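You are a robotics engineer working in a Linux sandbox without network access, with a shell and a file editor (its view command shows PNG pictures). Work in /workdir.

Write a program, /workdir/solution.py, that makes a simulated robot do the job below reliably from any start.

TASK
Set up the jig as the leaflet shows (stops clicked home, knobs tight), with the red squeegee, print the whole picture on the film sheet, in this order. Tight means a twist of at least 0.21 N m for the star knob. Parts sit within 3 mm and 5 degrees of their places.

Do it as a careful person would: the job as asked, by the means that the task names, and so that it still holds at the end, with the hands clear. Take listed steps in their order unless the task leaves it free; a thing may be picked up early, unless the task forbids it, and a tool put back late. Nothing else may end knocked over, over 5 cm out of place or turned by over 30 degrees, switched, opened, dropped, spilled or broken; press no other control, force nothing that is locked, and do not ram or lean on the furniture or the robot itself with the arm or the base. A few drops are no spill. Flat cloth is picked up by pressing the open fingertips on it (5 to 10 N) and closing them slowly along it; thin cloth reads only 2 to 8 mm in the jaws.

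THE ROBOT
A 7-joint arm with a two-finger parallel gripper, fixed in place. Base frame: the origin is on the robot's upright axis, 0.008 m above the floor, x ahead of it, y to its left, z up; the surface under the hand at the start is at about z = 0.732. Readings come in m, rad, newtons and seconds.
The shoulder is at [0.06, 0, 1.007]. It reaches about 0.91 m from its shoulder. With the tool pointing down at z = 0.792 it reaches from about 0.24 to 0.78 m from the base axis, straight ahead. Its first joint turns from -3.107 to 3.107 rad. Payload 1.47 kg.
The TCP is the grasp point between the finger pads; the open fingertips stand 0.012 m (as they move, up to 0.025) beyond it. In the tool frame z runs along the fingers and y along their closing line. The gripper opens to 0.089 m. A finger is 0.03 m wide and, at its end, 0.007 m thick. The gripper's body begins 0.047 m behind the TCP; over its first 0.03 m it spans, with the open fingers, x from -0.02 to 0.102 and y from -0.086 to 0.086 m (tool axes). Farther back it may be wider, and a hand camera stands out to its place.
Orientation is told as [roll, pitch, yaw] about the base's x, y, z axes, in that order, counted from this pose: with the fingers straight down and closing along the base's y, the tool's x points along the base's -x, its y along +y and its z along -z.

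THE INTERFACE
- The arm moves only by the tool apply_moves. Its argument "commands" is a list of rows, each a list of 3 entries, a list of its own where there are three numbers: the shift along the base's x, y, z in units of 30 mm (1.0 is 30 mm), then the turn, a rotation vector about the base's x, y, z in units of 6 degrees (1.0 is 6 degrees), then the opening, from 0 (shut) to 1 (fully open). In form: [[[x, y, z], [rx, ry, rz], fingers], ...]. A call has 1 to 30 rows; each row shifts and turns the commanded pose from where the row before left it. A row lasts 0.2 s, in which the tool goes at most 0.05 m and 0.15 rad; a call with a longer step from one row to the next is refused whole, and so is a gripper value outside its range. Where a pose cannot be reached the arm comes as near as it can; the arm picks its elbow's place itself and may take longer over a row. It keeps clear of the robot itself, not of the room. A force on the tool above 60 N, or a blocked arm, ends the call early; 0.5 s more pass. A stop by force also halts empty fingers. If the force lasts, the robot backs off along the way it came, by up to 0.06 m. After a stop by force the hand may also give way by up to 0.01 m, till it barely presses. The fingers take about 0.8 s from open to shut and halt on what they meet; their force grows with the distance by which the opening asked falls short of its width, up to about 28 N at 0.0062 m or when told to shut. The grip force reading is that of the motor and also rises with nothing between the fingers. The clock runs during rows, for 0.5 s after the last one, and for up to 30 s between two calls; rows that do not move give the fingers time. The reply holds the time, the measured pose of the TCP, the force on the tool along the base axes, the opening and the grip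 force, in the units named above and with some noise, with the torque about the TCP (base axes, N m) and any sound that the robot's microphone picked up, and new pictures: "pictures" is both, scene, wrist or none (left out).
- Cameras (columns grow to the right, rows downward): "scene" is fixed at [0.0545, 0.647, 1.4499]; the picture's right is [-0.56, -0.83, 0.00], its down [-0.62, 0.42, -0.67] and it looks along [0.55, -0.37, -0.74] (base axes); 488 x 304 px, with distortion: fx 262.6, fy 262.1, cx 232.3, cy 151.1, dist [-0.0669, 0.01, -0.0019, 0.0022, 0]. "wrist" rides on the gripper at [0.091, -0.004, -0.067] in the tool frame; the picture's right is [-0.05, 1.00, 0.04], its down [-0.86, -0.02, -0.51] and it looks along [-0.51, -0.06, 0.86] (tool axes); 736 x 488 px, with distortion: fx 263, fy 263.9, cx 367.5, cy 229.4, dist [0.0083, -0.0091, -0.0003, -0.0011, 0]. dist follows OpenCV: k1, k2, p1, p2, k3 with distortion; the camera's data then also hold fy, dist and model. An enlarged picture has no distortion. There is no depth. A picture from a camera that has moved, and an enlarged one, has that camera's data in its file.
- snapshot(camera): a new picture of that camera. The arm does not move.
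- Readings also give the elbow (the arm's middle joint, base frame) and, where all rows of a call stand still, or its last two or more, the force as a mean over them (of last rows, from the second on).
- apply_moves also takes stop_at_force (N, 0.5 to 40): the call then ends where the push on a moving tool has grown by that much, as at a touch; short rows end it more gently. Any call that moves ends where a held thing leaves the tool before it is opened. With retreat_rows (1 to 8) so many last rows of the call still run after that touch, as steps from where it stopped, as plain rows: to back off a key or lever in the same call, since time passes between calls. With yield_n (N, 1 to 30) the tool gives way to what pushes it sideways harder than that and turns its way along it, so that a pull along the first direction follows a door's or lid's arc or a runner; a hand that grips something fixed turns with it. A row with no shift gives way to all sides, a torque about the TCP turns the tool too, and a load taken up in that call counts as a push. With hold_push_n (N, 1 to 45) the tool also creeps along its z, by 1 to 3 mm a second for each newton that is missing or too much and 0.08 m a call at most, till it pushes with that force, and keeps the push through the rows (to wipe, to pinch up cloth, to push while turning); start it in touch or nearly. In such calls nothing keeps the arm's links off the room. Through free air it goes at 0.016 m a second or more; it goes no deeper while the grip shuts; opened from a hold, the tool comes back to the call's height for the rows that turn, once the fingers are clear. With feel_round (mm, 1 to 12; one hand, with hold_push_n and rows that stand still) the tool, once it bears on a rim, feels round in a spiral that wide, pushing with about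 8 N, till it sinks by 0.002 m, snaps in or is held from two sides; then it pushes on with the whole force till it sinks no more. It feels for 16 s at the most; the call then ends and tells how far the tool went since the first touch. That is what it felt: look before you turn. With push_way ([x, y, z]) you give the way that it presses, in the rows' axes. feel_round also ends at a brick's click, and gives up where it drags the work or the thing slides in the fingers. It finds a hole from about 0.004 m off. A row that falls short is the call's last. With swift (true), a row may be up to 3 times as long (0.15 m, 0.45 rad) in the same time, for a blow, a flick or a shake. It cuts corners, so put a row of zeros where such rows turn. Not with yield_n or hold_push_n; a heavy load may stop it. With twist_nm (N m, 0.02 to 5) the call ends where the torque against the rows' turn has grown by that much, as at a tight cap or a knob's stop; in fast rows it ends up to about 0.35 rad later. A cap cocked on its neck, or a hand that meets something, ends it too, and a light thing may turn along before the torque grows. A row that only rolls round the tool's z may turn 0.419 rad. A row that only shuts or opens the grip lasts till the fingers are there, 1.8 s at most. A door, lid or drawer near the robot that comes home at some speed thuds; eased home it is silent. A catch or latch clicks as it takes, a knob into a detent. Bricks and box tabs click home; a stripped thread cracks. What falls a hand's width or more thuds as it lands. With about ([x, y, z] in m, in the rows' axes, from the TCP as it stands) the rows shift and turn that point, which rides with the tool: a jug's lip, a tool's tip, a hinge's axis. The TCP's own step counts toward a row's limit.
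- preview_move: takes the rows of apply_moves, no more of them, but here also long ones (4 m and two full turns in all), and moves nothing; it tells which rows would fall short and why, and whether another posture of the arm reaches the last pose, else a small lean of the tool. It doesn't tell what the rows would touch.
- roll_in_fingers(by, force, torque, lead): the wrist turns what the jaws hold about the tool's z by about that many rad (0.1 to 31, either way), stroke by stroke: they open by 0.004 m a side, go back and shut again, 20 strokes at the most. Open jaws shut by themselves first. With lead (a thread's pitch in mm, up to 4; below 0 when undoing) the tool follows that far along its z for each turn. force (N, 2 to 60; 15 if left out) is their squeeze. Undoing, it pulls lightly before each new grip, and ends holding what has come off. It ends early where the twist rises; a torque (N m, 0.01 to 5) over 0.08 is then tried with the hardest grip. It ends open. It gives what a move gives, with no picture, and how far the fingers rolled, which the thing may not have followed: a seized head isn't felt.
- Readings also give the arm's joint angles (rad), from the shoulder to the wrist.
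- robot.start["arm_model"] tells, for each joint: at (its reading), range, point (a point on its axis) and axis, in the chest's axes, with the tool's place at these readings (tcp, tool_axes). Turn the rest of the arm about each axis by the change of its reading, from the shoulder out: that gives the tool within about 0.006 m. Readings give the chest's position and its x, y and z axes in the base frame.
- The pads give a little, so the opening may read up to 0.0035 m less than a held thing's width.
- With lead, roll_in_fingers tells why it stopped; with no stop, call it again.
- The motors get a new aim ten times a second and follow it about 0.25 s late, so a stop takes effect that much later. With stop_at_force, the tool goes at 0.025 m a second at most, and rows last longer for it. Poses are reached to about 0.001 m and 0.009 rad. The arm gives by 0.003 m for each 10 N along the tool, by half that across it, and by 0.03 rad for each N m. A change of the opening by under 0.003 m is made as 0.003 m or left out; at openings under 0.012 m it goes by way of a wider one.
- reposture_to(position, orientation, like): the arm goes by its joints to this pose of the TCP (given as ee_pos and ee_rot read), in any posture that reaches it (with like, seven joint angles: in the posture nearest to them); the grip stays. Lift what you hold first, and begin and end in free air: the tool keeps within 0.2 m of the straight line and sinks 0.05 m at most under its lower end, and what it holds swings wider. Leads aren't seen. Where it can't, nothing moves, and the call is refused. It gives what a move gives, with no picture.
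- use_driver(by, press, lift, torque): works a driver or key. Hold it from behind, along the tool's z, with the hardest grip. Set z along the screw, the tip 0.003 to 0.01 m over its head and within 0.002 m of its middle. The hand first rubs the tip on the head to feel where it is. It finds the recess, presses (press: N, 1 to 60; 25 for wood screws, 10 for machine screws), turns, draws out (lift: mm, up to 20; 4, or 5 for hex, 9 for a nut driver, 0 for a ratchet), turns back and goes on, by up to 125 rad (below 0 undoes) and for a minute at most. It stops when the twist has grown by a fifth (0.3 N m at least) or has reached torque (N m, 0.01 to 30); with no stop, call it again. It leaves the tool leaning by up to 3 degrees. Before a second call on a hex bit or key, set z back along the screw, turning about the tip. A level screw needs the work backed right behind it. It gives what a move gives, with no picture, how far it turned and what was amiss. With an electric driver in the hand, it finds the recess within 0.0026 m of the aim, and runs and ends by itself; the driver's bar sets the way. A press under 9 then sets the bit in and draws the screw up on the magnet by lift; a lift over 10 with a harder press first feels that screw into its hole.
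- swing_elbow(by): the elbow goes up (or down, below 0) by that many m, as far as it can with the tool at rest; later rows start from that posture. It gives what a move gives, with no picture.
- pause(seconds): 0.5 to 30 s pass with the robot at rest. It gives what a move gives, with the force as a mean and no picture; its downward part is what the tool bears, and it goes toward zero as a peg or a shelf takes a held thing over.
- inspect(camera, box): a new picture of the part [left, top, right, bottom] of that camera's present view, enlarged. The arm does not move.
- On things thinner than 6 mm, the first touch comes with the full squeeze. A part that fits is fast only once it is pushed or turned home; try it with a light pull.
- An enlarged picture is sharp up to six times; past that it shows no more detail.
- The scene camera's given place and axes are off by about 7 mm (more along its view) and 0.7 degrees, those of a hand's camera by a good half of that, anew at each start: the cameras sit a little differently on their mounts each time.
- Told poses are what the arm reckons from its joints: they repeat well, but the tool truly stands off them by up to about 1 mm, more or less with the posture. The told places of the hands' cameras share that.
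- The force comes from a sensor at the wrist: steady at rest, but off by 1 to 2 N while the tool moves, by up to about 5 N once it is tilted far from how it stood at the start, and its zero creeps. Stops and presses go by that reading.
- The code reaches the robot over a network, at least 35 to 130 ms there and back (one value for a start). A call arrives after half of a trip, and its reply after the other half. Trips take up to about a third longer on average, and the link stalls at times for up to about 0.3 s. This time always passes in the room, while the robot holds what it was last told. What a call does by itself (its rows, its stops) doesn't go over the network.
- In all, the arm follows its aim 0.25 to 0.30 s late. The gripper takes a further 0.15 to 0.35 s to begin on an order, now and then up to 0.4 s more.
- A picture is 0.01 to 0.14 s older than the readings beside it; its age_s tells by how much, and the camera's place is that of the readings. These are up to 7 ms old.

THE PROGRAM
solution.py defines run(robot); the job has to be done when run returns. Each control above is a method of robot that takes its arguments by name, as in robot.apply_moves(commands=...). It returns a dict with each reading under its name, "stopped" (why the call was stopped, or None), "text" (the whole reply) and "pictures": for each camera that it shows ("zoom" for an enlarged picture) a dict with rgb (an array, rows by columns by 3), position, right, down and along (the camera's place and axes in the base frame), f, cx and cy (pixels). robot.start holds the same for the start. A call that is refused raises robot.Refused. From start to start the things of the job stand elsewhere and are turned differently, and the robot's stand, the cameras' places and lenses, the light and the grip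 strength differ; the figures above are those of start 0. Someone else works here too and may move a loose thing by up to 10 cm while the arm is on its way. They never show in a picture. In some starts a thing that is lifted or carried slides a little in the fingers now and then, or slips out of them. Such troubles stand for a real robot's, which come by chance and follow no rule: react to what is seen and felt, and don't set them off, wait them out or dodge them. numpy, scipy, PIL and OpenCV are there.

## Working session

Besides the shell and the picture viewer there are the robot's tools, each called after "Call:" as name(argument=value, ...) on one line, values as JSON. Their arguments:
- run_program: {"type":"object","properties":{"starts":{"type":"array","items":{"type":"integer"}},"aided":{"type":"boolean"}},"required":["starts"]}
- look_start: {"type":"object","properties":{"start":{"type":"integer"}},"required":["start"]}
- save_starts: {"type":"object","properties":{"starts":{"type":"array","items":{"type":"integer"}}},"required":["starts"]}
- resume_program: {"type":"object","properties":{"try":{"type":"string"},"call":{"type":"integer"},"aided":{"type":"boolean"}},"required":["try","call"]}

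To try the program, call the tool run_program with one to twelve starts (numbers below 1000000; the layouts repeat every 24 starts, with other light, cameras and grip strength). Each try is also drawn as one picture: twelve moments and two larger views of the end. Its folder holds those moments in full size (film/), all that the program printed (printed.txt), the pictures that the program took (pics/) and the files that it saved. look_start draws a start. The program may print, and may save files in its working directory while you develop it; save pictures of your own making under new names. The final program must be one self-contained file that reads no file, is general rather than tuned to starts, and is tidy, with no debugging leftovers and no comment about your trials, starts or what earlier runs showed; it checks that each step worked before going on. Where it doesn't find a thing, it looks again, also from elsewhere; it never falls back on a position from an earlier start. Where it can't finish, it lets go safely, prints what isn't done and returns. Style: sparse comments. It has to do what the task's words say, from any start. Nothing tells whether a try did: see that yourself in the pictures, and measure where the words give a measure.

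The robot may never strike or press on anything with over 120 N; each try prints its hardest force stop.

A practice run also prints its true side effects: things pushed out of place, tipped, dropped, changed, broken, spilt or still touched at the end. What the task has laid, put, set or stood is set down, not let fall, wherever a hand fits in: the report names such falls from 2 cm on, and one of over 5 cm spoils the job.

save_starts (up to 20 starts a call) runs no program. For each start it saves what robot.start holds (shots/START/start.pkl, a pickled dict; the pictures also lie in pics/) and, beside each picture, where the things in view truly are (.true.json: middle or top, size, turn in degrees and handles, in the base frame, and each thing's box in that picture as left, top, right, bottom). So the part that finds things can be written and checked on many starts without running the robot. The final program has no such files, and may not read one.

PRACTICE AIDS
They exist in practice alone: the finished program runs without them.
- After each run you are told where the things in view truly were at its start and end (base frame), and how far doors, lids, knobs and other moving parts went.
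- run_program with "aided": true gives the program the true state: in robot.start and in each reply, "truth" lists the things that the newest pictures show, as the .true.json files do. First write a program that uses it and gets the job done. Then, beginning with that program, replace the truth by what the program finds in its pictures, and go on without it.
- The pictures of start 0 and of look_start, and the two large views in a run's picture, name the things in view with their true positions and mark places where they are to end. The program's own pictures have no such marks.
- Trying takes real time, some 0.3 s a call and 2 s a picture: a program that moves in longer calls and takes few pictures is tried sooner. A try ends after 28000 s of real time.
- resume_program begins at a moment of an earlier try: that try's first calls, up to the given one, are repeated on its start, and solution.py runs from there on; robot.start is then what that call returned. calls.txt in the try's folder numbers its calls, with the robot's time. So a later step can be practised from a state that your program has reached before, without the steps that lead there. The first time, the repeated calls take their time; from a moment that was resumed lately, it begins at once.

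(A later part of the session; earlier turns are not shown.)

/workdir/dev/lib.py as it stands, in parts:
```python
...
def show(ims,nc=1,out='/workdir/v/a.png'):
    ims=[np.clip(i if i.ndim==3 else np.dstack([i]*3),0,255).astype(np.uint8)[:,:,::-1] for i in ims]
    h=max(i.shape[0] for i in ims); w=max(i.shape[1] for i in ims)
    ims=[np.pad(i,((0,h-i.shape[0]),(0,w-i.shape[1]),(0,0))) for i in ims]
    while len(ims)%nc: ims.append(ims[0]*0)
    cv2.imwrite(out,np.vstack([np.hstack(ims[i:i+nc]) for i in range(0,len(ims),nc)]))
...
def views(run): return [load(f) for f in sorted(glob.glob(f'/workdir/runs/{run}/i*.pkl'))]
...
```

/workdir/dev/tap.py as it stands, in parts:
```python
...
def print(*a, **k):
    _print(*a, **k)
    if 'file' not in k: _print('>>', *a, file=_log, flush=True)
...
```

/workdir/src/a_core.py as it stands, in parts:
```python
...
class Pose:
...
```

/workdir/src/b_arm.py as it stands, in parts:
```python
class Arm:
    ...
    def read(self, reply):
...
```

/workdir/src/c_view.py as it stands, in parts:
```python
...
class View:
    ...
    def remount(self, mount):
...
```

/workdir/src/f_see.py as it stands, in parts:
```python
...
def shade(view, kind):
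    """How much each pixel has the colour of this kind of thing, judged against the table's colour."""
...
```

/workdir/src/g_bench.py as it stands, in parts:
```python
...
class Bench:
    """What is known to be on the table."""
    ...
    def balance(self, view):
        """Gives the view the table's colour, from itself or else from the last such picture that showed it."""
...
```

```bash
cd /workdir && cat src/a_core.py src/b_arm.py src/c_view.py
```

```text
"""Sets up the screen printing jig and prints the picture on the film sheet."""
import itertools

import cv2
import numpy as np
from scipy import ndimage
from scipy.optimize import least_squares
from scipy.spatial.transform import Rotation

MM = 0.001
UP = np.array([0.0, 0.0, 1.0])
TOOL_DOWN = np.diag([-1.0, 1.0, -1.0])
OPEN = 0.0888


class Failed(Exception):
    """A step did not work; it may be tried again."""


def vec(*v):
    return np.array(v, float)


def unit(v):
    return v / np.maximum(np.linalg.norm(v, axis=-1, keepdims=True), 1e-12)


def norm(v):
    return float(np.linalg.norm(v))


def wrap(a, period=2 * np.pi):
    return (a + period / 2) % period - period / 2


def turn(v):
    return Rotation.from_rotvec(v).as_matrix()


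def turn_of(R):
    return Rotation.from_matrix(R).as_rotvec()


def rz(a):
    return turn([0, 0, a])


def heading(v):
    return float(np.arctan2(v[1], v[0]))


def level(a):
    return vec(np.cos(a), np.sin(a), 0)


def tool_axes(yaw, lean=0.0):
    """Fingers down, the camera looking toward yaw; a positive lean swings the hand away from its camera side."""
    return rz(yaw) @ turn([0, lean, 0]) @ TOOL_DOWN


def tip_reach(width):
    """How far the fingertips stand beyond the TCP at this opening."""
    return np.sqrt(0.055 ** 2 - (width / 2 - 0.0089) ** 2) - 0.030


class Pose:
    def __init__(self, p=(0, 0, 0), R=None):
        self.p = np.array(p, float)
        self.R = np.eye(3) if R is None else np.array(R, float)

    def __call__(self, points):
        return np.asarray(points, float) @ self.R.T + self.p

    def __mul__(self, other):
        return Pose(self(other.p), self.R @ other.R)

    def local(self, points):
        return (np.asarray(points, float) - self.p) @ self.R

    def inv(self):
        return Pose(-self.p @ self.R, self.R.T)

    def shifted(self, d):
        return Pose(self.p + d, self.R)

    def raised(self, h):
        return self.shifted(h * UP)

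    @property
    def yaw(self):
        return heading(self.R[:, 0])


class Kinematics:
    def __init__(self, start):
        model = start["arm_model"]
        chest = Pose(start["chest position"], np.array(start["chest axes"]).T)
        self.at = np.array(model["at"])
        self.range = np.array(model["range"])
        self.points = chest(model["point"])
        self.axes = unit(np.array(model["axis"]) @ chest.R.T)
        self.tool = chest * Pose(model["tcp"], np.array(model["tool_axes"]).T)
        self.shoulder = self.points[1]

    def forward(self, q):
        turns = Rotation.from_rotvec(self.axes * (q - self.at)[:, None]).as_matrix()
        R, t = np.eye(3), np.zeros(3)
        points, axes = np.empty((7, 3)), np.empty((7, 3))
        for i in range(7):
            points[i], axes[i] = R @ self.points[i] + t, R @ self.axes[i]
            R = R @ turns[i]
            t = points[i] - R @ self.points[i]
        return Pose(t, R) * self.tool, points, axes

    def bearing(self, p):
        return heading(p - self.shoulder)

    def radius(self, p):
        return norm((p - self.shoulder)[:2])

    def solve(self, pose, margin=0.12):
        """Joint angles with the elbow up that reach the pose with room to spare, or None."""
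        bearing = self.bearing(pose.p - 0.247 * pose.R[:, 2])
        q = vec(bearing, 0.2, 0, 1.7, 0, 1.2, wrap(bearing - split(pose.R)[0] + np.pi))
        free = [0, 1, 3, 4, 5, 6]
        for _ in range(25):
            tool, points, axes = self.forward(q)
            error = np.r_[pose.p - tool.p, 0.3 * turn_of(pose.R @ tool.R.T)]
            if norm(error) < 1e-4:
                break
            J = np.c_[np.cross(axes, tool.p - points), 0.3 * axes].T[:, free]
            step = np.linalg.solve(J.T @ J + 1e-5 * np.eye(6), J.T @ error)
            q[free] += step * min(1.0, 0.5 / np.abs(step).max())
        else:
            return None
        q[6] = wrap(q[6])
        inside = np.all(q > self.range[:, 0] + margin) and np.all(q < self.range[:, 1] - margin)
        return q if inside else None


def split(R):
    """Tool axes as a yaw and the level rotation vector that then leans the tool."""
    axis = np.cross(-UP, R[:, 2])
    lean = unit(axis) * np.arctan2(norm(axis), -R[2, 2])
    return heading((turn(-lean) @ R @ TOOL_DOWN)[:, 0]), lean
class Arm:
    def __init__(self, robot):
        self.robot = robot
        self.kin = Kinematics(robot.start)
        self.heard = []
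        self.read(robot.start)
        self.aim = self.pose
        self.opening = OPEN

    def read(self, reply):
        self.reply = reply
        self.pose = Pose(reply["ee_pos"], Rotation.from_euler("xyz", reply["ee_rot"]).as_matrix() @ TOOL_DOWN)
        self.width = reply["grip_width"]
        self.force = np.array(reply["force"])
        self.torque = np.array(reply["ft_torque"])
        self.joints = np.array(reply["joint angles"])
        self.heard += [line for line in reply["text"].splitlines() if "click" in line]
        return reply

    def row(self, a, b):
        return [((b.p - a.p) / 0.03).tolist(), (np.degrees(turn_of(b.R @ a.R.T)) / 6).tolist(),
                float(np.clip(self.opening / OPEN, 0, 1))]

    def follow(self, path, rest=0, **options):
        """Runs through the poses, one a row. Returns why the arm stopped early, or None."""
        path = list(path) + [path[-1]] * rest
        for i in range(0, len(path), 30):
            part = path[i:i + 30]
            rows = [self.row(a, b) for a, b in zip([self.aim] + part, part)]
            self.read(self.robot.apply_moves(commands=rows, **options))
            self.aim = part[-1]
            if self.reply["stopped"]:
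                self.aim = self.pose
                return self.reply["stopped"]
        return None

    @staticmethod
    def line(a, b, step=0.04, swing=0.13):
        spin = turn_of(b.R @ a.R.T)
        n = int(max(norm(b.p - a.p) / step, norm(spin) / swing)) + 1
        return [Pose(a.p + s * (b.p - a.p), turn(s * spin) @ a.R) for s in np.arange(1, n + 1) / n]

    def arc(self, a, b, step=0.04, swing=0.13):
        """A way round the shoulder on which the last joint stays within its range."""
        def polar(pose):
            yaw, lean = split(pose.R)
            wrist = self.kin.bearing(pose.p - 0.247 * pose.R[:, 2])
            roll = wrap(wrist - yaw + np.pi)
            q = self.kin.solve(pose, 0.0)
            if q is not None:
                roll = q[6] + wrap(roll - q[6])
            return np.r_[self.kin.bearing(pose.p), self.kin.radius(pose.p), pose.p[2], wrist - roll + np.pi, lean]

        def pose_at(s):
            v = u + s * (w - u)
            p = self.kin.shoulder + v[1] * level(v[0])
            return Pose([p[0], p[1], v[2]], turn(v[4:]) @ rz(v[3]) @ TOOL_DOWN)

        u, w = polar(a), polar(b)
        d = w - u
        length = norm([d[0] * max(u[1], w[1]), d[1], d[2]])
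        n = int(max(length / step, (abs(d[3]) + norm(d[4:])) / swing)) + 1
        return [pose_at(s) for s in np.arange(1, n + 1) / n]

    def move(self, goal, step=0.04, swing=0.13, rest=0, **options):
        return self.follow(self.line(self.aim, goal, step, swing), rest, **options)
def box_corners(x, y, z):
    return np.array(list(itertools.product(x, y, z)), float)


def hand_pieces(width):
    """The fingers and their links as convex pieces in the tool frame."""
    tip, h = tip_reach(width), width / 2
    pieces = []
    for s in (-1, 1):
        pieces.append(np.r_[box_corners((-0.015, 0.015), (s * h, s * (h + 0.007)), [tip]),
                            box_corners((-0.016, 0.016), (s * h, s * (h + 0.014)), [tip - 0.042])])
        pieces.append(np.r_[box_corners((-0.016, 0.016), (s * (h + 0.002), s * (h + 0.018)), [tip - 0.038]),
                            box_corners((-0.018, 0.018), (s * (h + 0.002), s * (h + 0.040)), [tip - 0.062]),
                            box_corners((-0.018, 0.018), (s * 0.012, s * 0.055), [-0.095])])
    return pieces


class View:
    """A picture with its camera. The told place of the camera is corrected by `mount`."""

    def __init__(self, picture, mount=None, tool=None, width=OPEN):
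        self.rgb = np.asarray(picture["rgb"], np.float32)
        self.size = vec(*self.rgb.shape[1::-1])
        u, _, vt = np.linalg.svd(np.c_[picture["right"], picture["down"], picture["along"]])
        self.told = Pose(picture["position"], u @ vt)
        self.f = vec(picture["f"], picture.get("fy", picture["f"]))
        self.centre = vec(picture["cx"], picture["cy"])
        self.dist = np.array(picture.get("dist", np.zeros(5)), float)
        self.tool, self.width = tool, width
        self.remount(mount or Pose())

    def remount(self, mount):
        self.pose = self.told * mount
        self.clear = np.ones(self.rgb.shape[:2], np.uint8)
        if self.tool is not None:
            body = box_corners((-0.02, 0.022), (-0.04, 0.04), (-0.045, -0.08))
            for piece in hand_pieces(self.width) + [body]:
                hull = cv2.convexHull(np.round(self.project(self.tool(piece))).astype(np.int32))
                cv2.fillConvexPoly(self.clear, hull, 0)
                cv2.polylines(self.clear, [hull], True, 0, int(self.f[0] * 0.035))

    def bend(self, xy):
        k1, k2, p1, p2, k3 = self.dist
        x, y = xy[..., 0], xy[..., 1]
        r2 = np.minimum(x * x + y * y, 1.3 * np.sum((self.size / 2 / self.f) ** 2))
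        k = 1 + r2 * (k1 + r2 * (k2 + r2 * k3))
        return np.stack([x * k + 2 * p1 * x * y + p2 * (r2 + 2 * x * x),
                         y * k + p1 * (r2 + 2 * y * y) + 2 * p2 * x * y], -1)

    def project(self, points, pose=None):
        q = (pose or self.pose).local(points)
        xy = q[..., :2] / np.maximum(q[..., 2:], 0.1 * np.abs(q[..., :2]).max(-1, keepdims=True) + 1e-9)
        return self.bend(xy) * self.f + self.centre

    def rays(self, pixels):
        seen = (np.asarray(pixels, float) - self.centre) / self.f
        xy = seen.copy()
        for _ in range(12):
            xy += 0.8 * (seen - self.bend(xy))
        return unit(np.concatenate([xy, np.ones_like(xy[..., :1])], -1) @ self.pose.R.T)

    def on_level(self, pixels, z):
        rays = self.rays(pixels)
        return self.pose.p + rays * ((z - self.pose.p[2]) / np.minimum(rays[..., 2:], -1e-3))

    @staticmethod
    def sample(image, pixels, how=cv2.INTER_LINEAR):
        flat = pixels.reshape(-1, 2).astype(np.float32)
        grid = np.resize(flat, (len(flat) // 512 + 1, 512, 2))
        out = cv2.remap(image, grid, None, how, borderMode=cv2.BORDER_REPLICATE)
        return out.reshape(-1, *image.shape[2:])[:len(flat)].reshape(*pixels.shape[:-1], *image.shape[2:])

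    def shows(self, pixels, margin=2):
        inside = np.all((pixels >= margin) & (pixels <= self.size - 1 - margin), -1)
        return inside & (self.sample(self.clear, pixels, cv2.INTER_NEAREST) > 0)

    def plan(self, frame, xs, ys, image=None):
        """The picture laid flat on the frame's xy plane, indexed [x, y], and where it is valid."""
        x, y = np.meshgrid(xs, ys, indexing="ij")
        pixels = self.project(frame(np.stack([x, y, 0 * x], -1)))
        return self.sample(self.rgb if image is None else image, pixels), self.shows(pixels)

    def find_edges(self, image, pixels, normals, reach):
        """Along each normal, the place within reach where the image drops most steeply, and by how much."""
        step = max(0.5, reach / 40)
        offsets = np.arange(-int(reach / step) - 4, int(reach / step) + 5) * step
        spots = pixels[:, None] + normals[:, None] * offsets[:, None]
        slope = -ndimage.gaussian_filter1d(self.sample(image, spots), 1.6, axis=1, order=1, mode="nearest") / step
        best = 3 + slope[:, 3:-3].argmax(1)
        a, b, c = (slope[np.arange(len(best)), best + k] for k in (-1, 0, 1))
        shift = offsets[best] + step * np.clip(0.5 * (a - c) / np.minimum(a - 2 * b + c, -1e-9), -1, 1)
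        found = pixels + normals * shift[:, None]
        good = self.shows(pixels) & self.shows(found, 4) & (b >= a) & (b >= c)
        return found, np.where(good, b, 0.0)

    def edge_normals(self, points, tangents, outward):
        pixels = self.project(points)
        along = unit(self.project(points + 1e-4 * tangents) - pixels)
        normals = np.c_[along[:, 1], -along[:, 0]]
        return pixels, normals * np.sign(np.sum(normals * (self.project(points + 1e-4 * outward) - pixels), 1))[:, None]


def rectangle_edges(x, y, z, gap=0.004, trim=0.005):
    """Points along a level rectangle's sides, with their tangents and outward directions."""
    corners = np.array([(x[0], y[0], z), (x[1], y[0], z), (x[1], y[1], z), (x[0], y[1], z)], float)
    rows = []
    for a, b in zip(corners, np.roll(corners, -1, 0)):
        t = unit(b - a)
        for s in np.linspace(trim, norm(b - a) - trim, max(3, int(norm(b - a) / gap))):
            rows.append((a + s * t, t, np.cross(t, UP)))
    return np.array(rows)


def robust_fit(misses, x, scale, priors=0):
    """Least squares that heeds outliers little; the last few residuals are priors and keep their weight."""
    for widen in (6, 2, 1):
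        weight = 1 / np.hypot(1, misses(x) / (scale * widen))
        weight[len(weight) - priors:] = 1
        x = least_squares(lambda v: misses(v) * weight, x, x_scale="jac", max_nfev=4).x
    return x
```

```bash
cd /workdir && cat src/d_jig.py src/e_shapes.py src/f_see.py
```

```text
# The jig's frame: origin on the plate midway between the strips, x toward the end with two pins.
PLATE = (-0.155, 0.168), (-0.160, 0.160)
PLATE_HEIGHT = 0.018
FILM = (-0.118, 0.102), (-0.085, 0.085)
STRIPS = [((-0.140, 0.140), (y - 0.009, y + 0.009)) for y in (-0.104, 0.104)]
STRIP_HEIGHT = 0.003
PINS = [vec(0.153, 0.060, 0), vec(0.153, -0.060, 0), vec(0, 0.123, 0)]
PIN_HEIGHT = 0.014
STUDS = [vec(x, y, 0) for y in (0.127, -0.127) for x in (0.085, -0.085)]
STUD_HEIGHT = 0.050


def within(x, y, box, grow=0.0):
    (x0, x1), (y0, y1) = box
    return (x > x0 - grow) & (x < x1 + grow) & (y > y0 - grow) & (y < y1 + grow)


def best_match(plan, xs, ys, paint, radius, yaws):
    """Where the pattern paint(x, y) suits the plan best, as (score, x, y, yaw)."""
    cell = xs[1] - xs[0]
    n = int(radius / cell)
    x, y = np.meshgrid(*[np.arange(-n, n + 1) * cell] * 2, indexing="ij")
    best = (-np.inf,)
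    for yaw in yaws:
        c, s = np.cos(yaw), np.sin(yaw)
        pattern = paint(c * x + s * y, c * y - s * x).astype(np.float32)
        score = cv2.filter2D(plan.astype(np.float32), -1, pattern, borderType=cv2.BORDER_CONSTANT)
        i, j = np.unravel_index(score.argmax(), score.shape)
        best = max(best, (score[i, j] / np.sum(pattern ** 2), xs[i], ys[j], yaw))
    return best


def spot_jig(view, z):
    """A first guess of the jig's pose from the bright sheet and strips on the dark plate, and its score."""
    def detail(image, valid):
        weight = valid.astype(np.float32)
        mean = cv2.GaussianBlur(image * weight, (0, 0), 5) / (cv2.GaussianBlur(weight, (0, 0), 5) + 1e-6)
        return np.clip(cv2.GaussianBlur((image - mean) * weight, (0, 0), 1), -0.3, 0.3)

    def paint(x, y):
        shade = 1.2 * within(x, y, FILM) + 0.7 * (sum(within(x, y, s) for s in STRIPS) - 1 * within(x, y, PLATE))
        return detail(shade.astype(np.float32), x < 9) * within(x, y, PLATE, 0.015)

    xs, ys = np.arange(-0.2, 0.9, 0.005), np.arange(-0.8, 0.8, 0.005)
    plan, valid = view.plan(Pose([0, 0, z]), xs, ys, np.log(view.rgb.mean(2) + 5))
    score, x, y, yaw = best_match(detail(plan, valid), xs, ys, paint, 0.26, np.radians(np.arange(0, 360, 3)))
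    return score, Pose([x, y, z], rz(yaw))


def jig_edges(eye):
    """Edges from bright to dark that show from the eye's place in the jig's frame."""
    rim = rectangle_edges(*PLATE, 0, 0.006)
    rim = rim[np.sum((eye - rim[:, 0]) * rim[:, 2], 1) < -0.01] * vec(1, 1, -1)[:, None]
    strips = [rectangle_edges(*s, STRIP_HEIGHT, 0.003, 0.004) for s in STRIPS]
    film = rectangle_edges(*FILM, 0.0013)
    edges = np.concatenate([film, rim] + strips)
    return edges, np.arange(len(edges)) < len(film)


def fit_jig(views, jig, mount, reaches=(14, 5, 2, 2), free_mount=True):
    """Fits the jig's pose, and the camera's place on the hand, to the edges. Also gives the share that fits."""
    def unpack(x):
        return Pose(jig.p + x[:3], turn(x[3:6]) @ jig.R), mount * Pose(x[6:9], turn(x[9:12]))

    def misses(x):
        place, correction = unpack(x)
        sheet = Pose([x[12], x[13], 0], rz(x[14]))
        out = []
        for view, points, on_film, found, normals in seen:
            points = np.where(on_film[:, None], sheet(points), points)
            pixels = view.project(place(points), view.told * correction)
            out.append(np.sum((pixels - found) * normals, 1) + np.where(on_film, x[15], x[16]))
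        return np.concatenate(out + [0.3 * x / spread])

    spread = np.r_[[1] * 3, 0.0005, 0.0005, 1, [0.004 if free_mount else 1e-6] * 6, [0.001] * 3, 0.3, 0.3]
    x = np.zeros(len(spread))
    for reach in reaches:
        place, correction = unpack(x)
        seen, sought = [], 0
        for view in views:
            view.remount(correction)
            edges, on_film = jig_edges(place.local(view.pose.p))
            pixels, normals = view.edge_normals(place(edges[:, 0]), edges[:, 1] @ place.R.T, edges[:, 2] @ place.R.T)
            found, strength = view.find_edges(view.rgb.mean(2), pixels, normals, reach)
            good = strength > 5
            sought += view.shows(pixels).sum()
            seen.append((view, edges[good, 0], on_film[good], found[good], normals[good]))
        x = robust_fit(misses, x, 0.1 * reach + 0.1, len(x))
    place, correction = unpack(x)
    for view in views:
        view.remount(correction)
    return place, correction, np.sum(np.abs(misses(x)[:-len(x)]) < 1.0) / max(sought, 200)
def rings(*profile, sides=40):
    angles = np.arange(sides) * 2 * np.pi / sides
    return np.array([(r * np.cos(a), r * np.sin(a), z) for r, z in profile for a in angles]) * MM


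def knob_pieces():
    angles = np.radians(np.arange(-18, 19, 4.5))
    lobe = np.array([(14.3 + 2.0 * np.cos(6 * a)) * level(a) for a in angles] + [vec(8, 7.5, 0), vec(8, -7.5, 0)]) * MM
    lobe = np.r_[lobe - 1.0 * MM * UP, lobe + 12.5 * MM * UP]
    return [rings((8, -13), (8, 0)), rings((12.3, -1), (12.3, 12.5))] + [lobe @ rz(k * np.pi / 3) for k in range(6)]


def centred(x, y, z):
    return (-x / 2, x / 2), (-y / 2, y / 2), (-z / 2, z / 2)


# Each thing in its own frame: round ones about z, a stop's hole toward -z, the screen's ink toward +x.
ROUND = {"stop": (0.008, 0.021), "spacer": (0.009, 0.027), "knob": (0.0165, 0.026)}
BOXES = {
    "bar": [centred(0.220, 0.040, 0.009)],
    "screen": [((-0.145, 0.145), (y - 0.0125, y + 0.0125), (-0.0125, 0.0125)) for y in (-0.1025, 0.1025)]
    + [((x - 0.0125, x + 0.0125), (-0.115, 0.115), (-0.0125, 0.0125)) for x in (-0.1325, 0.1325)]
    + [((-0.125, 0.125), (-0.095, 0.095), (-0.0125, -0.012))],
    "squeegee": [((-0.011, 0.011), (-0.075, 0.075), (-0.025, 0.049))],
    "holder": [((-0.031, 0.031), (-0.089, 0.089), (0, 0.009))]
    + [((-0.031, 0.031), (y - 0.016, y + 0.016), (0, 0.056)) for y in (-0.073, 0.073)],
    "leaflet": [((0, 0.287), (-0.196, 0.196), (-0.06, 0))],
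    "jig": [PLATE + ((-PLATE_HEIGHT, 0),)] + [strip + ((0, STRIP_HEIGHT),) for strip in STRIPS]
    + [((p[0] - 0.003, p[0] + 0.003), (p[1] - 0.003, p[1] + 0.003), (0, h))
       for places, h in ((PINS, PIN_HEIGHT), (STUDS, STUD_HEIGHT)) for p in places],
}
PIECES = {"stop": [rings((8, -10.5), (8, 9.2), (7, 10.5))], "spacer": [rings((9, -13.5), (9, 13.5))],
          "knob": knob_pieces(), **{kind: [box_corners(*b) for b in boxes] for kind, boxes in BOXES.items()}}
ON_SIDE = turn([0, np.pi / 2, 0])
LEAFLET_SLOPE = turn([0, -np.pi / 3, 0])


class Thing:
    def __init__(self, kind, pose, quality=1.0):
        self.kind, self.pose, self.quality = kind, pose, quality
        self.fixed = kind in ("jig", "holder", "leaflet")
        self.hole_known = False
        self.failures = 0

    @property
    def lying(self):
        return self.kind in ROUND and abs(self.pose.R[2, 2]) < 0.7

    def distance(self, points):
        """How far the points are from the thing; below zero within it."""
        q = self.pose.local(points)
        if self.kind in ROUND:
            radius, height = ROUND[self.kind]
            gaps = [np.c_[np.hypot(q[:, 0], q[:, 1]) - radius, np.abs(q[:, 2]) - height / 2]]
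        else:
            gaps = [np.maximum(np.min(box, 1) - q, q - np.max(box, 1)) for box in BOXES[self.kind]]
        return np.min([np.linalg.norm(np.maximum(g, 0), axis=1) + np.minimum(g.max(1), 0) for g in gaps], 0)

    def hulls(self, view):
        for piece in PIECES[self.kind]:
            if view.pose.local(self.pose(piece))[:, 2].max() > 0:
                pixels = view.project(self.pose(piece))
                order = cv2.convexHull(pixels.astype(np.float32), returnPoints=False)[:, 0]
                yield piece[order], pixels[order]

    def mask(self, view, grow=0.0):
        mask = np.zeros(view.rgb.shape[:2], np.uint8)
        rim = int(min(2 * grow * view.f[0] / max(view.pose.local(self.pose.p)[2], 0.1), 200))
        for _, pixels in self.hulls(view):
            hull = np.round(pixels).astype(np.int32)
            cv2.fillConvexPoly(mask, hull, 1)
            if rim:
                cv2.polylines(mask, [hull], True, 1, rim)
        return mask > 0

    def outline(self, view, count=120):
        """Points of the thing, in its own frame, that lie on its outline in the view, with the normals there."""
        hulls = list(self.hulls(view))
        if not hulls:
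            return np.zeros((0, 3)), np.zeros((0, 2))
        sides = [np.roll(pixels, -1, 0) - pixels for _, pixels in hulls]
        normals = [unit(np.c_[side[:, 1], -side[:, 0]]) for side in sides]
        all_points, all_normals = [], []
        for k, (corners, _) in enumerate(hulls):
            ends = np.r_[0, np.cumsum(np.linalg.norm(sides[k], axis=1))]
            at = np.interp(np.linspace(0, ends[-1], count, endpoint=False), ends, np.arange(len(ends)))
            i, share = at.astype(int) % len(corners), at[:, None] % 1
            points = corners[i] * (1 - share) + np.roll(corners, -1, 0)[i] * share
            pixels = view.project(points) + 0.3 * normals[k][i]
            free = np.ones(count, bool)
            for (_, other), n in zip(hulls, normals):
                free &= (pixels @ n.T - np.sum(other * n, 1)).max(1) > 0
            all_points.append(points[free])
            all_normals.append(normals[k][i][free])
        return np.concatenate(all_points), np.concatenate(all_normals)
def ramp(x, low, high):
    return np.clip((x - low) / (high - low), 0, 1).astype(np.float32)


def shade(view, kind):
    """How much each pixel has the colour of this kind of thing, judged against the table's colour."""
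    tone = np.log((cv2.GaussianBlur(view.rgb, (0, 0), 0.5 + view.f[0] / 2000) + 4) / (view.table + 4))
    red, yellow = tone[..., 0] - tone[..., 1], tone[..., 1] - tone[..., 2]
    if kind == "stop":
        return ramp(red - 0.7 * np.maximum(yellow, 0), 0.12, 0.55)
    if kind == "squeegee":
        return ramp(red - 0.7 * np.maximum(yellow, 0), 0.08, 0.35)
    if kind == "spacer":
        return ramp(yellow - 0.8 * np.maximum(red - 0.25, 0), 0.12, 0.55)
    if kind == "bar":
        return ramp(np.minimum(-yellow - 0.3 * red, -1.3 * yellow), 0.15, 0.55)
    if kind == "screen":
        return ramp(-red, 0.08, 0.3)
    light = tone.max(2).astype(np.float32)
    small = cv2.resize(light, None, fx=0.125, fy=0.125, interpolation=cv2.INTER_AREA)
    around = cv2.morphologyEx(small, cv2.MORPH_CLOSE, np.ones([int(view.f[0] / 24) | 1] * 2))
    around = np.clip(cv2.resize(cv2.GaussianBlur(around, (0, 0), 2), light.shape[::-1]), -0.35, 0.2)
    return ramp(around - light - np.clip(yellow, -0.15, 0.3) - 2 * np.maximum(np.abs(red) - 0.12, 0), 0.3, 0.8)


def flat_move(pose, x):
    return Pose(pose.p + vec(x[0], x[1], 0), rz(x[2]) @ pose.R)


def fit_outline(view, image, valid, thing, reaches, move=flat_move, spread=(1, 1, 3)):
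    """Moves the thing till its outline lies on the image's edges. Returns the share of the outline that does."""
    def misses(x):
        pixels = view.project(move(start, x)(points[good]))
        return np.r_[np.sum((pixels - found[good]) * normals[good], 1), x / spread]

    start, x = thing.pose, np.zeros(len(spread))
    scale = view.f[0] / max(view.pose.local(start.p)[2], 0.03)
    for reach in reaches:
        points, normals = thing.outline(view)
        if len(points) < 20:
            return 0.0
        pixels = view.project(thing.pose(points))
        span = max(2.0, reach * scale)
        found, strength = view.find_edges(image, pixels, normals, span)
        shown = view.shows(pixels) & (view.sample(valid.view(np.uint8), pixels, cv2.INTER_NEAREST) > 0)
        good = shown & (strength * max(0.5, span / 40) > 0.02)
        if good.sum() < 15:
            return 0.0
        x = robust_fit(misses, x, 0.3 + 0.12 * span, len(x))
        thing.pose = move(start, x)
    return np.sum(np.abs(misses(x)[:-len(x)]) < max(1.0, 0.6 * MM * scale)) / max(shown.sum(), 0.3 * len(shown))


def cover(view, image, valid, thing):
    """The share of the thing that is in plain view, and how much of that has its colour."""
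    mask = thing.mask(view)
    whole = view.shows(view.project(thing.pose(np.concatenate(PIECES[thing.kind])))).mean()
    shown = mask & valid
    return min(whole, shown.sum() / max(mask.sum(), 1)), float(image[shown].mean()) if shown.any() else 0.0


def rests(kind, yaw):
    """The ways a round part may lie, as its axes and the height of its middle."""
    radius, height = ROUND[kind]
    if kind != "knob":
        return [(np.eye(3), height / 2)] + [(rz(yaw + k * np.pi / 3) @ ON_SIDE, radius) for k in range(3)]
    ways = [(rz(k * np.pi / 9) @ flip, height / 2) for flip in (np.eye(3), TOOL_DOWN) for k in range(3)]
    return ways + [(rz(yaw + k * np.pi / 4) @ ON_SIDE @ rz(np.pi / 6), 0.0145) for k in range(8)]


def fit_round(view, image, valid, kind, pixel, ground):
    """The round part that best explains the patch of colour at this pixel."""
    def rate(thing):
        edges = fit_outline(view, image, valid, thing, (0.005, 0.002, 0.001))
        shown, colour = cover(view, image, valid, thing)
        usual = thing.lying if kind == "stop" else thing.pose.R[2, 2] > 0.9
        thing.quality = edges * min(1, colour / 0.75) * min(1, shown / 0.7) * (1 if usual else 0.88)

    best = None
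    for axes, height in sorted(rests(kind, 0), key=lambda way: (way[0][2, 2] > 0.9) == (kind == "stop")):
        thing = Thing(kind, Pose(view.on_level(pixel, ground + height), axes))
        rate(thing)
        best = max(best or thing, thing, key=lambda t: t.quality)
        if best.quality > 0.88:
            break
    return best


def patches(plan, cell, radius):
    """Middles of the separate patches in a plan that are about as wide as a part of this radius."""
    solid = ndimage.binary_fill_holes(plan > 0.5).astype(np.uint8)
    depth = cv2.GaussianBlur(cv2.distanceTransform(solid, cv2.DIST_L2, 5), (0, 0), 0.3 * radius / cell) * cell
    peaks = (depth == ndimage.maximum_filter(depth, int(2.4 * radius / cell))) & (depth > 0.45 * radius)
    return np.argwhere(peaks & (depth < 1.25 * radius))
```

```bash
cd /workdir && cat src/g_bench.py src/k_eye.py src/m_job.py; cat dev/build.sh dev/tap.py dev/dbg.py dev/lib.py dev/x_collect.py dev/t_see.py
```

```text
NEEDED = {"stop": 3, "screen": 1, "spacer": 4, "bar": 2, "knob": 4, "squeegee": 1}
BENCH = (-0.215, 0.46), (-0.74, 0.70)


class Bench:
    """What is known to be on the table."""

    def __init__(self, jig):
        self.jig = jig
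        self.top = jig.raised(-PLATE_HEIGHT)
        self.things = [Thing("jig", jig)]
        self.colours = {}

    def all(self, *kinds):
        return [t for t in self.things if t.kind in kinds]

    def loose(self, kind):
        return [t for t in self.all(kind) if not t.fixed]

    def forget(self, *things):
        self.things = [t for t in self.things if t not in things]

    def ground(self, point):
        """The height of whatever a small part at this place would rest on."""
        z = self.top.p[2]
        for thing in self.all("jig", "screen", "bar"):
            x, y, _ = thing.pose.local(point)
            for box in BOXES[thing.kind]:
                if np.ptp(box[0]) > 0.01 and within(x, y, box[:2]):
                    z = max(z, thing.pose.p[2] + box[2][1])
        return z

    def plain(self, view, kinds, grow=0.004):
        """The pixels that neither the hand nor things of these kinds take up."""
        valid = view.clear > 0
        for thing in self.all(*kinds):
            valid &= ~thing.mask(view, grow)
        return valid

    def balance(self, view):
        """Gives the view the table's colour, from itself or else from the last such picture that showed it."""
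        pixels = np.stack(np.meshgrid(*[np.arange(4, n, 8) for n in view.size.astype(int)]), -1).reshape(-1, 2)
        x, y, _ = self.top.local(view.on_level(pixels, self.top.p[2])).T
        bare = self.plain(view, PIECES)[pixels[:, 1], pixels[:, 0]] & within(x, y, BENCH, -0.06)
        enlarged = view.f[0] > 0 and not view.dist.any()
        if bare.sum() > 300:
            self.colours[enlarged] = np.median(view.rgb[pixels[bare, 1], pixels[bare, 0]], 0)
        view.table = self.colours.get(enlarged, self.colours.get(False, np.median(view.rgb, (0, 1))))
        return view

    def plan(self, view, image, height, cell):
        xs, ys = (np.arange(*span, cell) for span in BENCH)
        plan, valid = view.plan(self.top.raised(height), xs, ys, image)
        eye = self.top.local(view.pose.p)
        steep = np.hypot(xs[:, None] - eye[0], ys - eye[1]) < 1.3 * (eye[2] - height)
        return plan * (valid & steep), xs, ys

    def find_leaflet(self, views):
        """Its dark drawings on white give its place."""
        drawings = [(0.06, -0.14, 0.03, 0.036), (0.066, -0.047, 0.012, 0.03), (0.194, 0.141, 0.018, 0.028),
                    (0.116, 0.015, 0.004, 0.004), (0.116, 0.087, 0.006, 0.002)]
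        dark = [(u + i * du, v + j * dv, 0) for u, v, du, dv in drawings for i in (-1, 0, 1) for j in (-1, 1)]
        white = [(u, v, 0) for u in (0.02, 0.1, 0.138) for v in (-0.08, -0.05, -0.02)]
        white += [(u, v, 0) for u in (0.098, 0.138, 0.226) for v in (0.03, 0.06, 0.1, 0.14, 0.17)]
        white += [(0.138, -0.17, 0), (0.138, -0.12, 0), (0.224, -0.14, 0), (0.05, 0.002, 0), (0.003, -0.14, 0)]
        marks = np.array(dark + white) @ LEAFLET_SLOPE.T
        weights = np.r_[np.full(len(dark), -1 / len(dark)), np.full(len(white), 1 / len(white))]

        def search(xs, ys, yaws, blur):
            spots = np.array(list(itertools.product(xs, ys, [0])))
            scores = np.zeros((len(yaws), len(spots)))
            for view in views:
                light = cv2.GaussianBlur(view.rgb.mean(2), (0, 0), blur) + 4
                paper = cv2.morphologyEx(light, cv2.MORPH_CLOSE, np.ones((151, 151)))
                tone = np.where(self.plain(view, ("jig",)), ramp(light / paper, 0.45, 0.85) - 0.5, 0).astype(np.float32)
                for k, yaw in enumerate(yaws):
                    pixels = view.project(self.top(spots[:, None] + marks @ rz(yaw).T))
                    scores[k] += (view.sample(tone, pixels) * view.shows(pixels)) @ weights
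            k, i = np.unravel_index(scores.argmax(), scores.shape)
            return spots[i], yaws[k], scores[k, i] / len(views)

        spot, yaw, _ = search(np.arange(0.19, 0.42, 0.008), np.arange(-0.22, 0.2, 0.008), np.arange(-0.35, 0.36, 0.05), 2.5)
        fine = np.linspace(-1, 1, 9)
        spot, yaw, score = search(spot[0] + 0.008 * fine, spot[1] + 0.008 * fine, yaw + 0.05 * fine, 1.5)
        if score > 0.35:
            self.forget(*self.all("leaflet"))
            self.things.append(Thing("leaflet", self.top * Pose(spot, rz(yaw) @ LEAFLET_SLOPE), score))

    def find_squeegee(self, views):
        """Only its top shows red at that height from every side."""
        def paint(x, y):
            top = BOXES["squeegee"][0][:2]
            return 1.4 * within(x, y, top) - 0.4 * within(x, y, top, 0.012)

        images = [shade(view, "squeegee") for view in views]
        red, seen = 1, 0
        for view, image in zip(views, images):
            plan, xs, ys = self.plan(view, image + 1, 0.1, 0.003)
            red, seen = np.minimum(red, np.where(plan > 0, plan - 1, 1)), seen + (plan > 0)
        score, x, y, yaw = best_match(red * (seen > 1), xs, ys, paint, 0.1, np.radians(np.arange(-90, 90, 2)))
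        if score > 0.3:
            self.forget(*self.all("squeegee", "holder"))
            place = self.top * Pose([x, y, 0], rz(yaw))
            self.things += [Thing("squeegee", place.raised(0.057), score), Thing("holder", place)]

    def spot_round(self, view, image, valid, kind):
        radius, height = ROUND[kind]
        middle = 0.6 * height
        plan, xs, ys = self.plan(view, image * valid, middle, 0.0015)
        for i, j in patches(plan, 0.0015, radius)[:30]:
            spot = self.top([xs[i], ys[j], middle])
            pixel = view.project(spot)
            if not any(t.fixed and t.mask(view, 0.004)[int(pixel[1]), int(pixel[0])] for t in self.all(kind)):
                grounds = {self.ground(view.on_level(pixel, spot[2] + h)) for h in (0, PLATE_HEIGHT, 0.046)}
                fits = [fit_round(view, image, valid, kind, pixel, ground) for ground in grounds]
                fits = [t for t, ground in zip(fits, grounds) if abs(self.ground(t.pose.p) - ground) < 0.004]
                yield from sorted(fits, key=lambda t: -t.quality)[:1]

    def spot_bars(self, view, image, valid):
        def paint(x, y):
            return 1.5 * within(x, y, top) - 0.5 * within(x, y, top, 0.006)

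        top = BOXES["bar"][0][:2]
        plan, xs, ys = self.plan(view, ((image - 0.5) * valid).astype(np.float32), 0.009, 0.003)
        for thing in self.all("bar"):
            if thing.fixed:
                plan[self.plan(view, thing.mask(view, 0.005).astype(np.float32), 0.009, 0.003)[0] > 0] = 0
        for _ in range(2):
            if (plan > 0).sum() < 300:
                return
            _, x, y, yaw = best_match(plan + 0.6 * np.maximum(plan, 0), xs, ys, paint, 0.125, np.radians(np.arange(0, 180, 3)))
            bar = Thing("bar", self.top * Pose([x, y, 0.0045], rz(yaw)))
            edges = fit_outline(view, image, valid, bar, (0.008, 0.003, 0.002))
            shown, colour = cover(view, image, valid, bar)
            bar.quality = edges * min(1, colour / 0.8) * min(1, shown / 0.8)
            yield bar
            q = (np.stack(np.meshgrid(xs, ys, [0], indexing="ij"), -1)[:, :, 0] - [x, y, 0]) @ rz(yaw)
            plan[within(q[..., 0], q[..., 1], top, 0.003)] = -0.5

    def update(self, view, kinds=("bar", "stop", "spacer", "knob")):
        """Takes in what the view shows of the loose parts, and drops those that it shows to be gone."""
        valid = self.plain(view, ("squeegee", "holder", "leaflet"))
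        for kind in kinds:
            image = shade(view, kind)
            found = self.spot_bars(view, image, valid) if kind == "bar" else self.spot_round(view, image, valid, kind)
            seen = []
            for new in [t for t in found if t.quality > 0.62]:
                same = [t for t in self.all(kind) if norm((t.pose.p - new.pose.p)[:2]) < (0.03 if kind == "bar" else 0.014)]
                old = same[0] if same else new
                if not same:
                    self.things.append(new)
                elif not old.fixed and (new.quality > old.quality or new.quality > 0.8 and norm(old.pose.p - new.pose.p) > 0.004):
                    self.shift(old, new)
                seen.append(old)
            for old in self.loose(kind):
                if old not in seen:
                    nearer = [t.mask(view) for t in self.things if t is not old and t.kind != "bar"]
                    shown, colour = cover(view, image, valid & ~np.any(nearer, 0), old)
                    if shown > 0.45 and colour < (0.6 if kind == "bar" else 0.3):
                        self.forget(old)

    @staticmethod
    def shift(old, new):
        """Gives a known thing its newly measured pose, keeping which way round it is."""
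        axis = 0 if old.kind == "bar" else 2
        agree = old.pose.R[:, axis] @ new.pose.R[:, axis]
        old.hole_known &= abs(agree) > 0.9 and norm(old.pose.p - new.pose.p) < 0.014
        flip = np.diag([-1.0, -1, 1]) if old.kind == "bar" else np.diag([1.0, -1, -1])
        old.pose = Pose(new.pose.p, new.pose.R @ flip) if agree < 0 and old.kind in ("stop", "bar") else new.pose
        old.quality = new.quality
class Eye:
    def __init__(self, arm):
        self.arm = arm
        self.mount = Pose()
        self.lens = View(arm.robot.start["pictures"]["wrist"], None, arm.pose)
        self.bracket = arm.pose.inv() * self.lens.told

    def camera(self, tool):
        return tool * self.bracket * self.mount

    def tool_for(self, place, axes):
        """The tool's pose that puts the camera at this place."""
        return Pose(place - axes @ (self.bracket * self.mount).p, axes)

    def look(self):
        picture = self.arm.robot.snapshot(camera="wrist")["pictures"]["wrist"]
        return View(picture, self.mount, self.arm.pose, self.arm.width)

    def zoom(self, point, radius):
        pixels = self.lens.project(point + radius * np.r_[np.eye(3), -np.eye(3)], self.camera(self.arm.pose))
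        size = self.lens.size
        half = size / 2 * np.clip((np.ptp(pixels, axis=0) / size).max(), 1 / 6, 0.95)
        middle = np.clip(pixels.mean(0), half, size - half)
        box = [int(v) for v in np.r_[middle - half, middle + half]]
        picture = self.arm.robot.inspect(camera="wrist", box=box)["pictures"]["zoom"]
        return View(picture, self.mount, self.arm.pose, self.arm.width)
TRAVEL = 0.17


class Work:
    """Moving about the table and looking at it."""

    def __init__(self, robot):
        self.robot = robot
        self.arm = Arm(robot)
        self.kin = self.arm.kin
        self.eye = Eye(self.arm)
        self.jig = None
        self.table = 0.74

    def travel(self, goal, height=TRAVEL, step=0.04, swing=0.13):
        arm = self.arm
        top = self.table + height
        a, b = (pose.raised(max(0.0, top - pose.p[2])) for pose in (arm.aim, goal))
        path = arm.line(arm.aim, a, step) + arm.arc(a, b, step, swing) + arm.line(b, goal, step)
        stopped = arm.follow(path, 1)
        if stopped or norm(arm.pose.p - goal.p) > 0.005:
            raise Failed(f"the arm did not arrive ({stopped})")

    def look_down(self, place):
        bearing = self.kin.bearing(place)
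        for lean, roll in itertools.product((0.45, 0.2, 0.0, 0.7), (0, 1.2, -1.2, 2.4, -2.4)):
            tool = self.eye.tool_for(place, tool_axes(bearing + np.pi + roll, lean))
            if self.kin.solve(tool, 0.2) is not None:
                self.travel(tool)
                return self.eye.look()
        raise Failed("no pose to look from")

    def find_jig(self):
        z = self.table + PLATE_HEIGHT
        hints = [spot_jig(view, z) for view in (View(self.robot.start["pictures"]["scene"]), self.eye.lens)]
        spots = [pose.p for _, pose in sorted(hints, key=lambda hint: -hint[0])]
        spots += [self.kin.shoulder + 0.45 * level(bearing) for bearing in (0.3, -0.4, 1.0, -1.1)]
        for spot in spots:
            view = self.look_down(vec(spot[0], spot[1], z + 0.36))
            guess = spot_jig(view, z)[1]
            fits = [fit_jig([view], guess * flip, Pose(), (8, 4, 2)) for flip in (Pose(), Pose([-0.016, 0, 0], rz(np.pi)))]
            jig, mount, share = max(fits, key=lambda fit: fit[2])
            if share > 0.85 and self.calibrate(view, jig):
                return
        raise Failed("the jig is not to be seen")

    def calibrate(self, first, jig):
        """Pictures from all round fix both the jig's pose and the camera's true place on the hand."""
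        views = [first]
        yaw = self.kin.bearing(jig.p) + np.pi
        for roll, x, y, h, lean in ((-1.4, 0.02, 0.05, 0.16, 0), (-2.5, 0.06, -0.03, 0.16, 0), (-0.1, 0.03, 0, 0.18, -0.2),
                                    (2.5, 0.05, 0.03, 0.16, 0), (1.4, 0.02, -0.05, 0.16, 0)):
            tool = Pose(jig([x, y, h]), tool_axes(yaw + roll, lean))
            if self.kin.solve(tool) is not None:
                self.travel(tool)
                views.append(self.eye.look())
        jig, mount, share = fit_jig(views, jig, Pose(), (10, 4, 2, 2))
        log('jig', share, jig.p, jig.yaw, turn_of(jig.R), mount.p, turn_of(mount.R))
        if share < 0.85:
            return False
        self.jig, self.eye.mount = Pose(jig.p, rz(jig.yaw)), mount
        self.table = jig.p[2] - PLATE_HEIGHT
        return True
#!/bin/bash
# build.sh [extra file]: debug build
cd /workdir
(for f in src/*.py; do cat $f; echo; echo; done; cat dev/dbg.py dev/tap.py $@) > solution.py
python3 -m py_compile solution.py


import sys, traceback
np.set_printoptions(suppress=True, precision=4, linewidth=200)
_log = open('log.txt', 'w')
G = {'n': 0, 'truth': None, 'job': None}
def log(*a):
    print(*a, file=_log, flush=True)
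_print = print
def print(*a, **k):
    _print(*a, **k)
    if 'file' not in k: _print('>>', *a, file=_log, flush=True)
class Tap:
    def __init__(s, r):
        s.r = r; s.start = r.start; s.Refused = r.Refused; G['truth'] = r.start.get('truth')
    def __getattr__(s, name):
        def call(**kw):
            G['n'] += 1
            who = '/'.join(f.name for f in traceback.extract_stack()[:-1] if f.filename == __file__ and f.name not in ('run', '_run', 'follow', '<lambda>'))
            try: d = getattr(s.r, name)(**kw)
            except s.Refused as e:
                log(G['n'], who, name, 'REFUSED', e); raise
            if 'truth' in d: G['truth'] = d['truth']
            job = G['job']
            if 'ee_pos' in d:
                J = getattr(job, 'jig', None) or Pose()
                known = ('time_s', 'ee_', 'force:', 'ft_', 'grip_', 'grasp_', 'joint', 'elbow', 'chest')
                extra = [l for l in d['text'].splitlines() if not l.startswith(known)]
                o = {k: (len(v) if k == 'commands' else np.round(v, 3).tolist()) for k, v in kw.items()}
                log(G['n'], f"{d['time_s']:.0f}s", who, '' if name == 'apply_moves' else name, ' '.join(f'{k[:7]}={v}' for k, v in o.items()), 'p', (J.local(d['ee_pos']) * 1000).round(1), 'r', d['ee_rot'],
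                    'F', (np.array(d['force']) @ J.R).round(1), 'T', (np.array(d['ft_torque']) @ J.R).round(2), f"w{d['grip_width']*1000:.1f} g{d['grasp_force']}", 'q', np.round(d['joint angles'], 1), *extra)
            for cam, pic in (d.get('pictures') or {}).items():
                a = job.arm; m = job.eye.mount; J = getattr(job, 'jig', None) or Pose()
                nm = f"i{G['n']:04d}"
                pickle.dump(dict(pic, rgb=cv2.imencode('.jpg', pic['rgb'], [cv2.IMWRITE_JPEG_QUALITY, 98, cv2.IMWRITE_JPEG_SAMPLING_FACTOR, cv2.IMWRITE_JPEG_SAMPLING_FACTOR_444])[1], p=a.pose.p, R=a.pose.R, width=a.width, q=a.joints, mount=(m.p, m.R), jig=(J.p, J.R), truth=d.get('truth'), who=who, cam=kw.get('camera'), kind=cam), open(nm + '.pkl', 'wb'))
                log(G['n'], who, 'PIC', nm)
            return d
        return call


import pickle, time
def true_jig(truth):
    f = [t for t in truth if t['name'] == 'film sheet'][0]
    c = np.array(f['own_corners']); e = c[2] + c[3] - c[0] - c[1]
    return Pose(c.mean(0), rz(heading(e))) * Pose([0.008, 0, 0])
import glob,sys,os,json
for _f in sorted(glob.glob('/workdir/src/*.py'))+['/workdir/dev/dbg.py']:
    exec(compile(open(_f).read(),_f,'exec'))
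np.set_printoptions(suppress=True,precision=4,linewidth=180)
def load(f,mount=None):
    d=pickle.load(open(f,'rb'))
    if d['rgb'].ndim<3: d['rgb']=cv2.imdecode(d['rgb'],1)
    if d.get('cam')=='scene':
        v=View(d); v.d=d; return v
    v=View(d,mount or (Pose(*d['mount']) if 'mount' in d else None),Pose(d['p'],d['R']),d.get('width',OPEN)); v.d=d; v.J=Pose(*d['jig']) if 'jig' in d else None; v.name=f; return v
def show(ims,nc=1,out='/workdir/v/a.png'):
    ims=[np.clip(i if i.ndim==3 else np.dstack([i]*3),0,255).astype(np.uint8)[:,:,::-1] for i in ims]
    h=max(i.shape[0] for i in ims); w=max(i.shape[1] for i in ims)
    ims=[np.pad(i,((0,h-i.shape[0]),(0,w-i.shape[1]),(0,0))) for i in ims]
    while len(ims)%nc: ims.append(ims[0]*0)
    cv2.imwrite(out,np.vstack([np.hstack(ims[i:i+nc]) for i in range(0,len(ims),nc)]))
def dots(im,px,c=(0,255,0),r=1):
    for p in np.reshape(px,(-1,2)): cv2.circle(im,tuple(int(v) for v in np.round(np.clip(p,-9999,9999)*16)),int(r*16),c,-1,cv2.LINE_AA,4)
    return im
def views(run): return [load(f) for f in sorted(glob.glob(f'/workdir/runs/{run}/i*.pkl'))]
def grid(v,F,hx,hy,cell,g=0.01,gain=1.4):
    xs=np.arange(-round(hx/cell),round(hx/cell)+1)*cell; ys=np.arange(-round(hy/cell),round(hy/cell)+1)*cell
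    im=v.plan(F,xs,ys)[0]*gain
    for i,x in enumerate(xs):
        if abs(wrap(x,g))<cell/2: im[i,::(6 if abs(x)>1e-6 else 2)]=(0,255,0)
    for i,x in enumerate(ys):
        if abs(wrap(x,g))<cell/2: im[::(6 if abs(x)>1e-6 else 2),i]=(0,255,0)
    return im
def tr(v,name): return [t for t in v.d['truth'] if name in t['name']]
def tpose(t): return Pose(t['centre'],rz(np.radians(t['yaw'])))
def run(robot):
    w=G['job']=Work(Tap(robot))
    w.find_jig(); J=w.jig
    for x,y in ((-0.06,-0.22),(-0.04,-0.45),(0.22,-0.40),(0.25,-0.14),(0.05,0.37)):
        try: w.look_down(J([x,y,0.31]))
        except Failed as e: print(e)
    w.travel(Pose(J([0.06,0.05,0.30]),tool_axes(J.yaw-0.3,-0.55)))
    w.eye.zoom(J([0.38,-0.03,0.12]),0.17)
    w.eye.look()
    for p in (STUDS[0],STUDS[3]):
        w.travel(Pose(J(p+[0,0,0.1]),tool_axes(J.yaw+np.sign(p[1])*np.pi/2)),0.12); w.eye.look()
exec(open('dev/lib.py').read())
for run in sys.argv[1:]:
    V=[v for v in views(run) if v.d['kind']=='wrist']; J=V[-1].J; t0=time.time()
    M=Pose(*V[-1].d['mount'])
    for v in V: v.remount(M)
    B=Bench(J)
    for v in V: B.balance(v)
    B.find_squeegee([V[0]]+V[6:10]); B.find_leaflet([V[0],V[2],V[4],V[9]]); t1=time.time()
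    for v in [V[0]]+V[6:11]: B.update(v)
    T={(t['name'].split()[-1],tuple(t['centre'])):t for v in V for t in v.d['truth']}
    print(run,f'{t1-t0:.1f} {time.time()-t1:.1f}s',{k:len(B.all(k)) for k in PIECES})
    o=''
    for t in B.things[1:]:
        c=[x for k,x in T.items() if k[0]==t.kind]
        p=t.pose.p
        if t.kind=='leaflet': o+=f'leaf {B.top.local(p).round(3)} {np.degrees(t.pose.yaw-J.yaw):.0f} q{t.quality:.2f} '; p=p+level(t.pose.yaw)*0.0895+UP*.123
        if not c: continue
        x=min(c,key=lambda x:norm(x['centre']-p)); e=(J.local(p)-J.local(x['centre']))*1000
        dy=wrap(np.degrees(heading(t.pose.R[:,2]) if t.lying else t.pose.yaw)-x['yaw']-(90 if t.kind in('bar','leaflet','squeegee') else 0),60 if t.kind=='knob' else 180)
        o+=f"{t.kind[:4]}{'L' if t.lying else ''} {e.round().astype(int)} {'' if t.kind=='spacer' else round(dy)} q{t.quality:.2f}; " if norm(e)<10 else f'FALSE {t.kind} {B.top.local(p)} q{t.quality:.2f}; '
    print('   ',o.replace('  ',' '))
```

```bash
cd /workdir && cat > /tmp/a.py <<'E'
exec(open('dev/lib.py').read())
V=[v for v in views('008_start4') if v.d['kind']=='wrist']; J=V[-1].J
M=Pose(*V[-1].d['mount'])
for v in V: v.remount(M)
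B=Bench(J)
for v in V: B.balance(v)
show([V[0].rgb,V[7].rgb,shade(V[0],'knob')*255,shade(V[7],'knob')*255],2)
print(V[7].d['truth'][:3])
E
python3 /tmp/a.py
```

```text
[{'name': 'teal printing screen', 'centre': [0.072, 0.71, 0.746], 'size': [0.23, 0.29, 0.025], 'yaw': -69.0, 'tilt': 0, 'foot_top_z': [0.733, 0.758]}, {'name': 'brass spacer', 'centre': [0.403, 0.147, 0.747], 'size': [0.018, 0.018, 0.027], 'yaw': 42.0, 'tilt': 0, 'foot_top_z': [0.733, 0.76]}, {'name': 'brass spacer', 'centre': [0.592, 0.461, 0.747], 'size': [0.018, 0.018, 0.027], 'yaw': -28.0, 'tilt': 0, 'foot_top_z': [0.733, 0.76]}]
```

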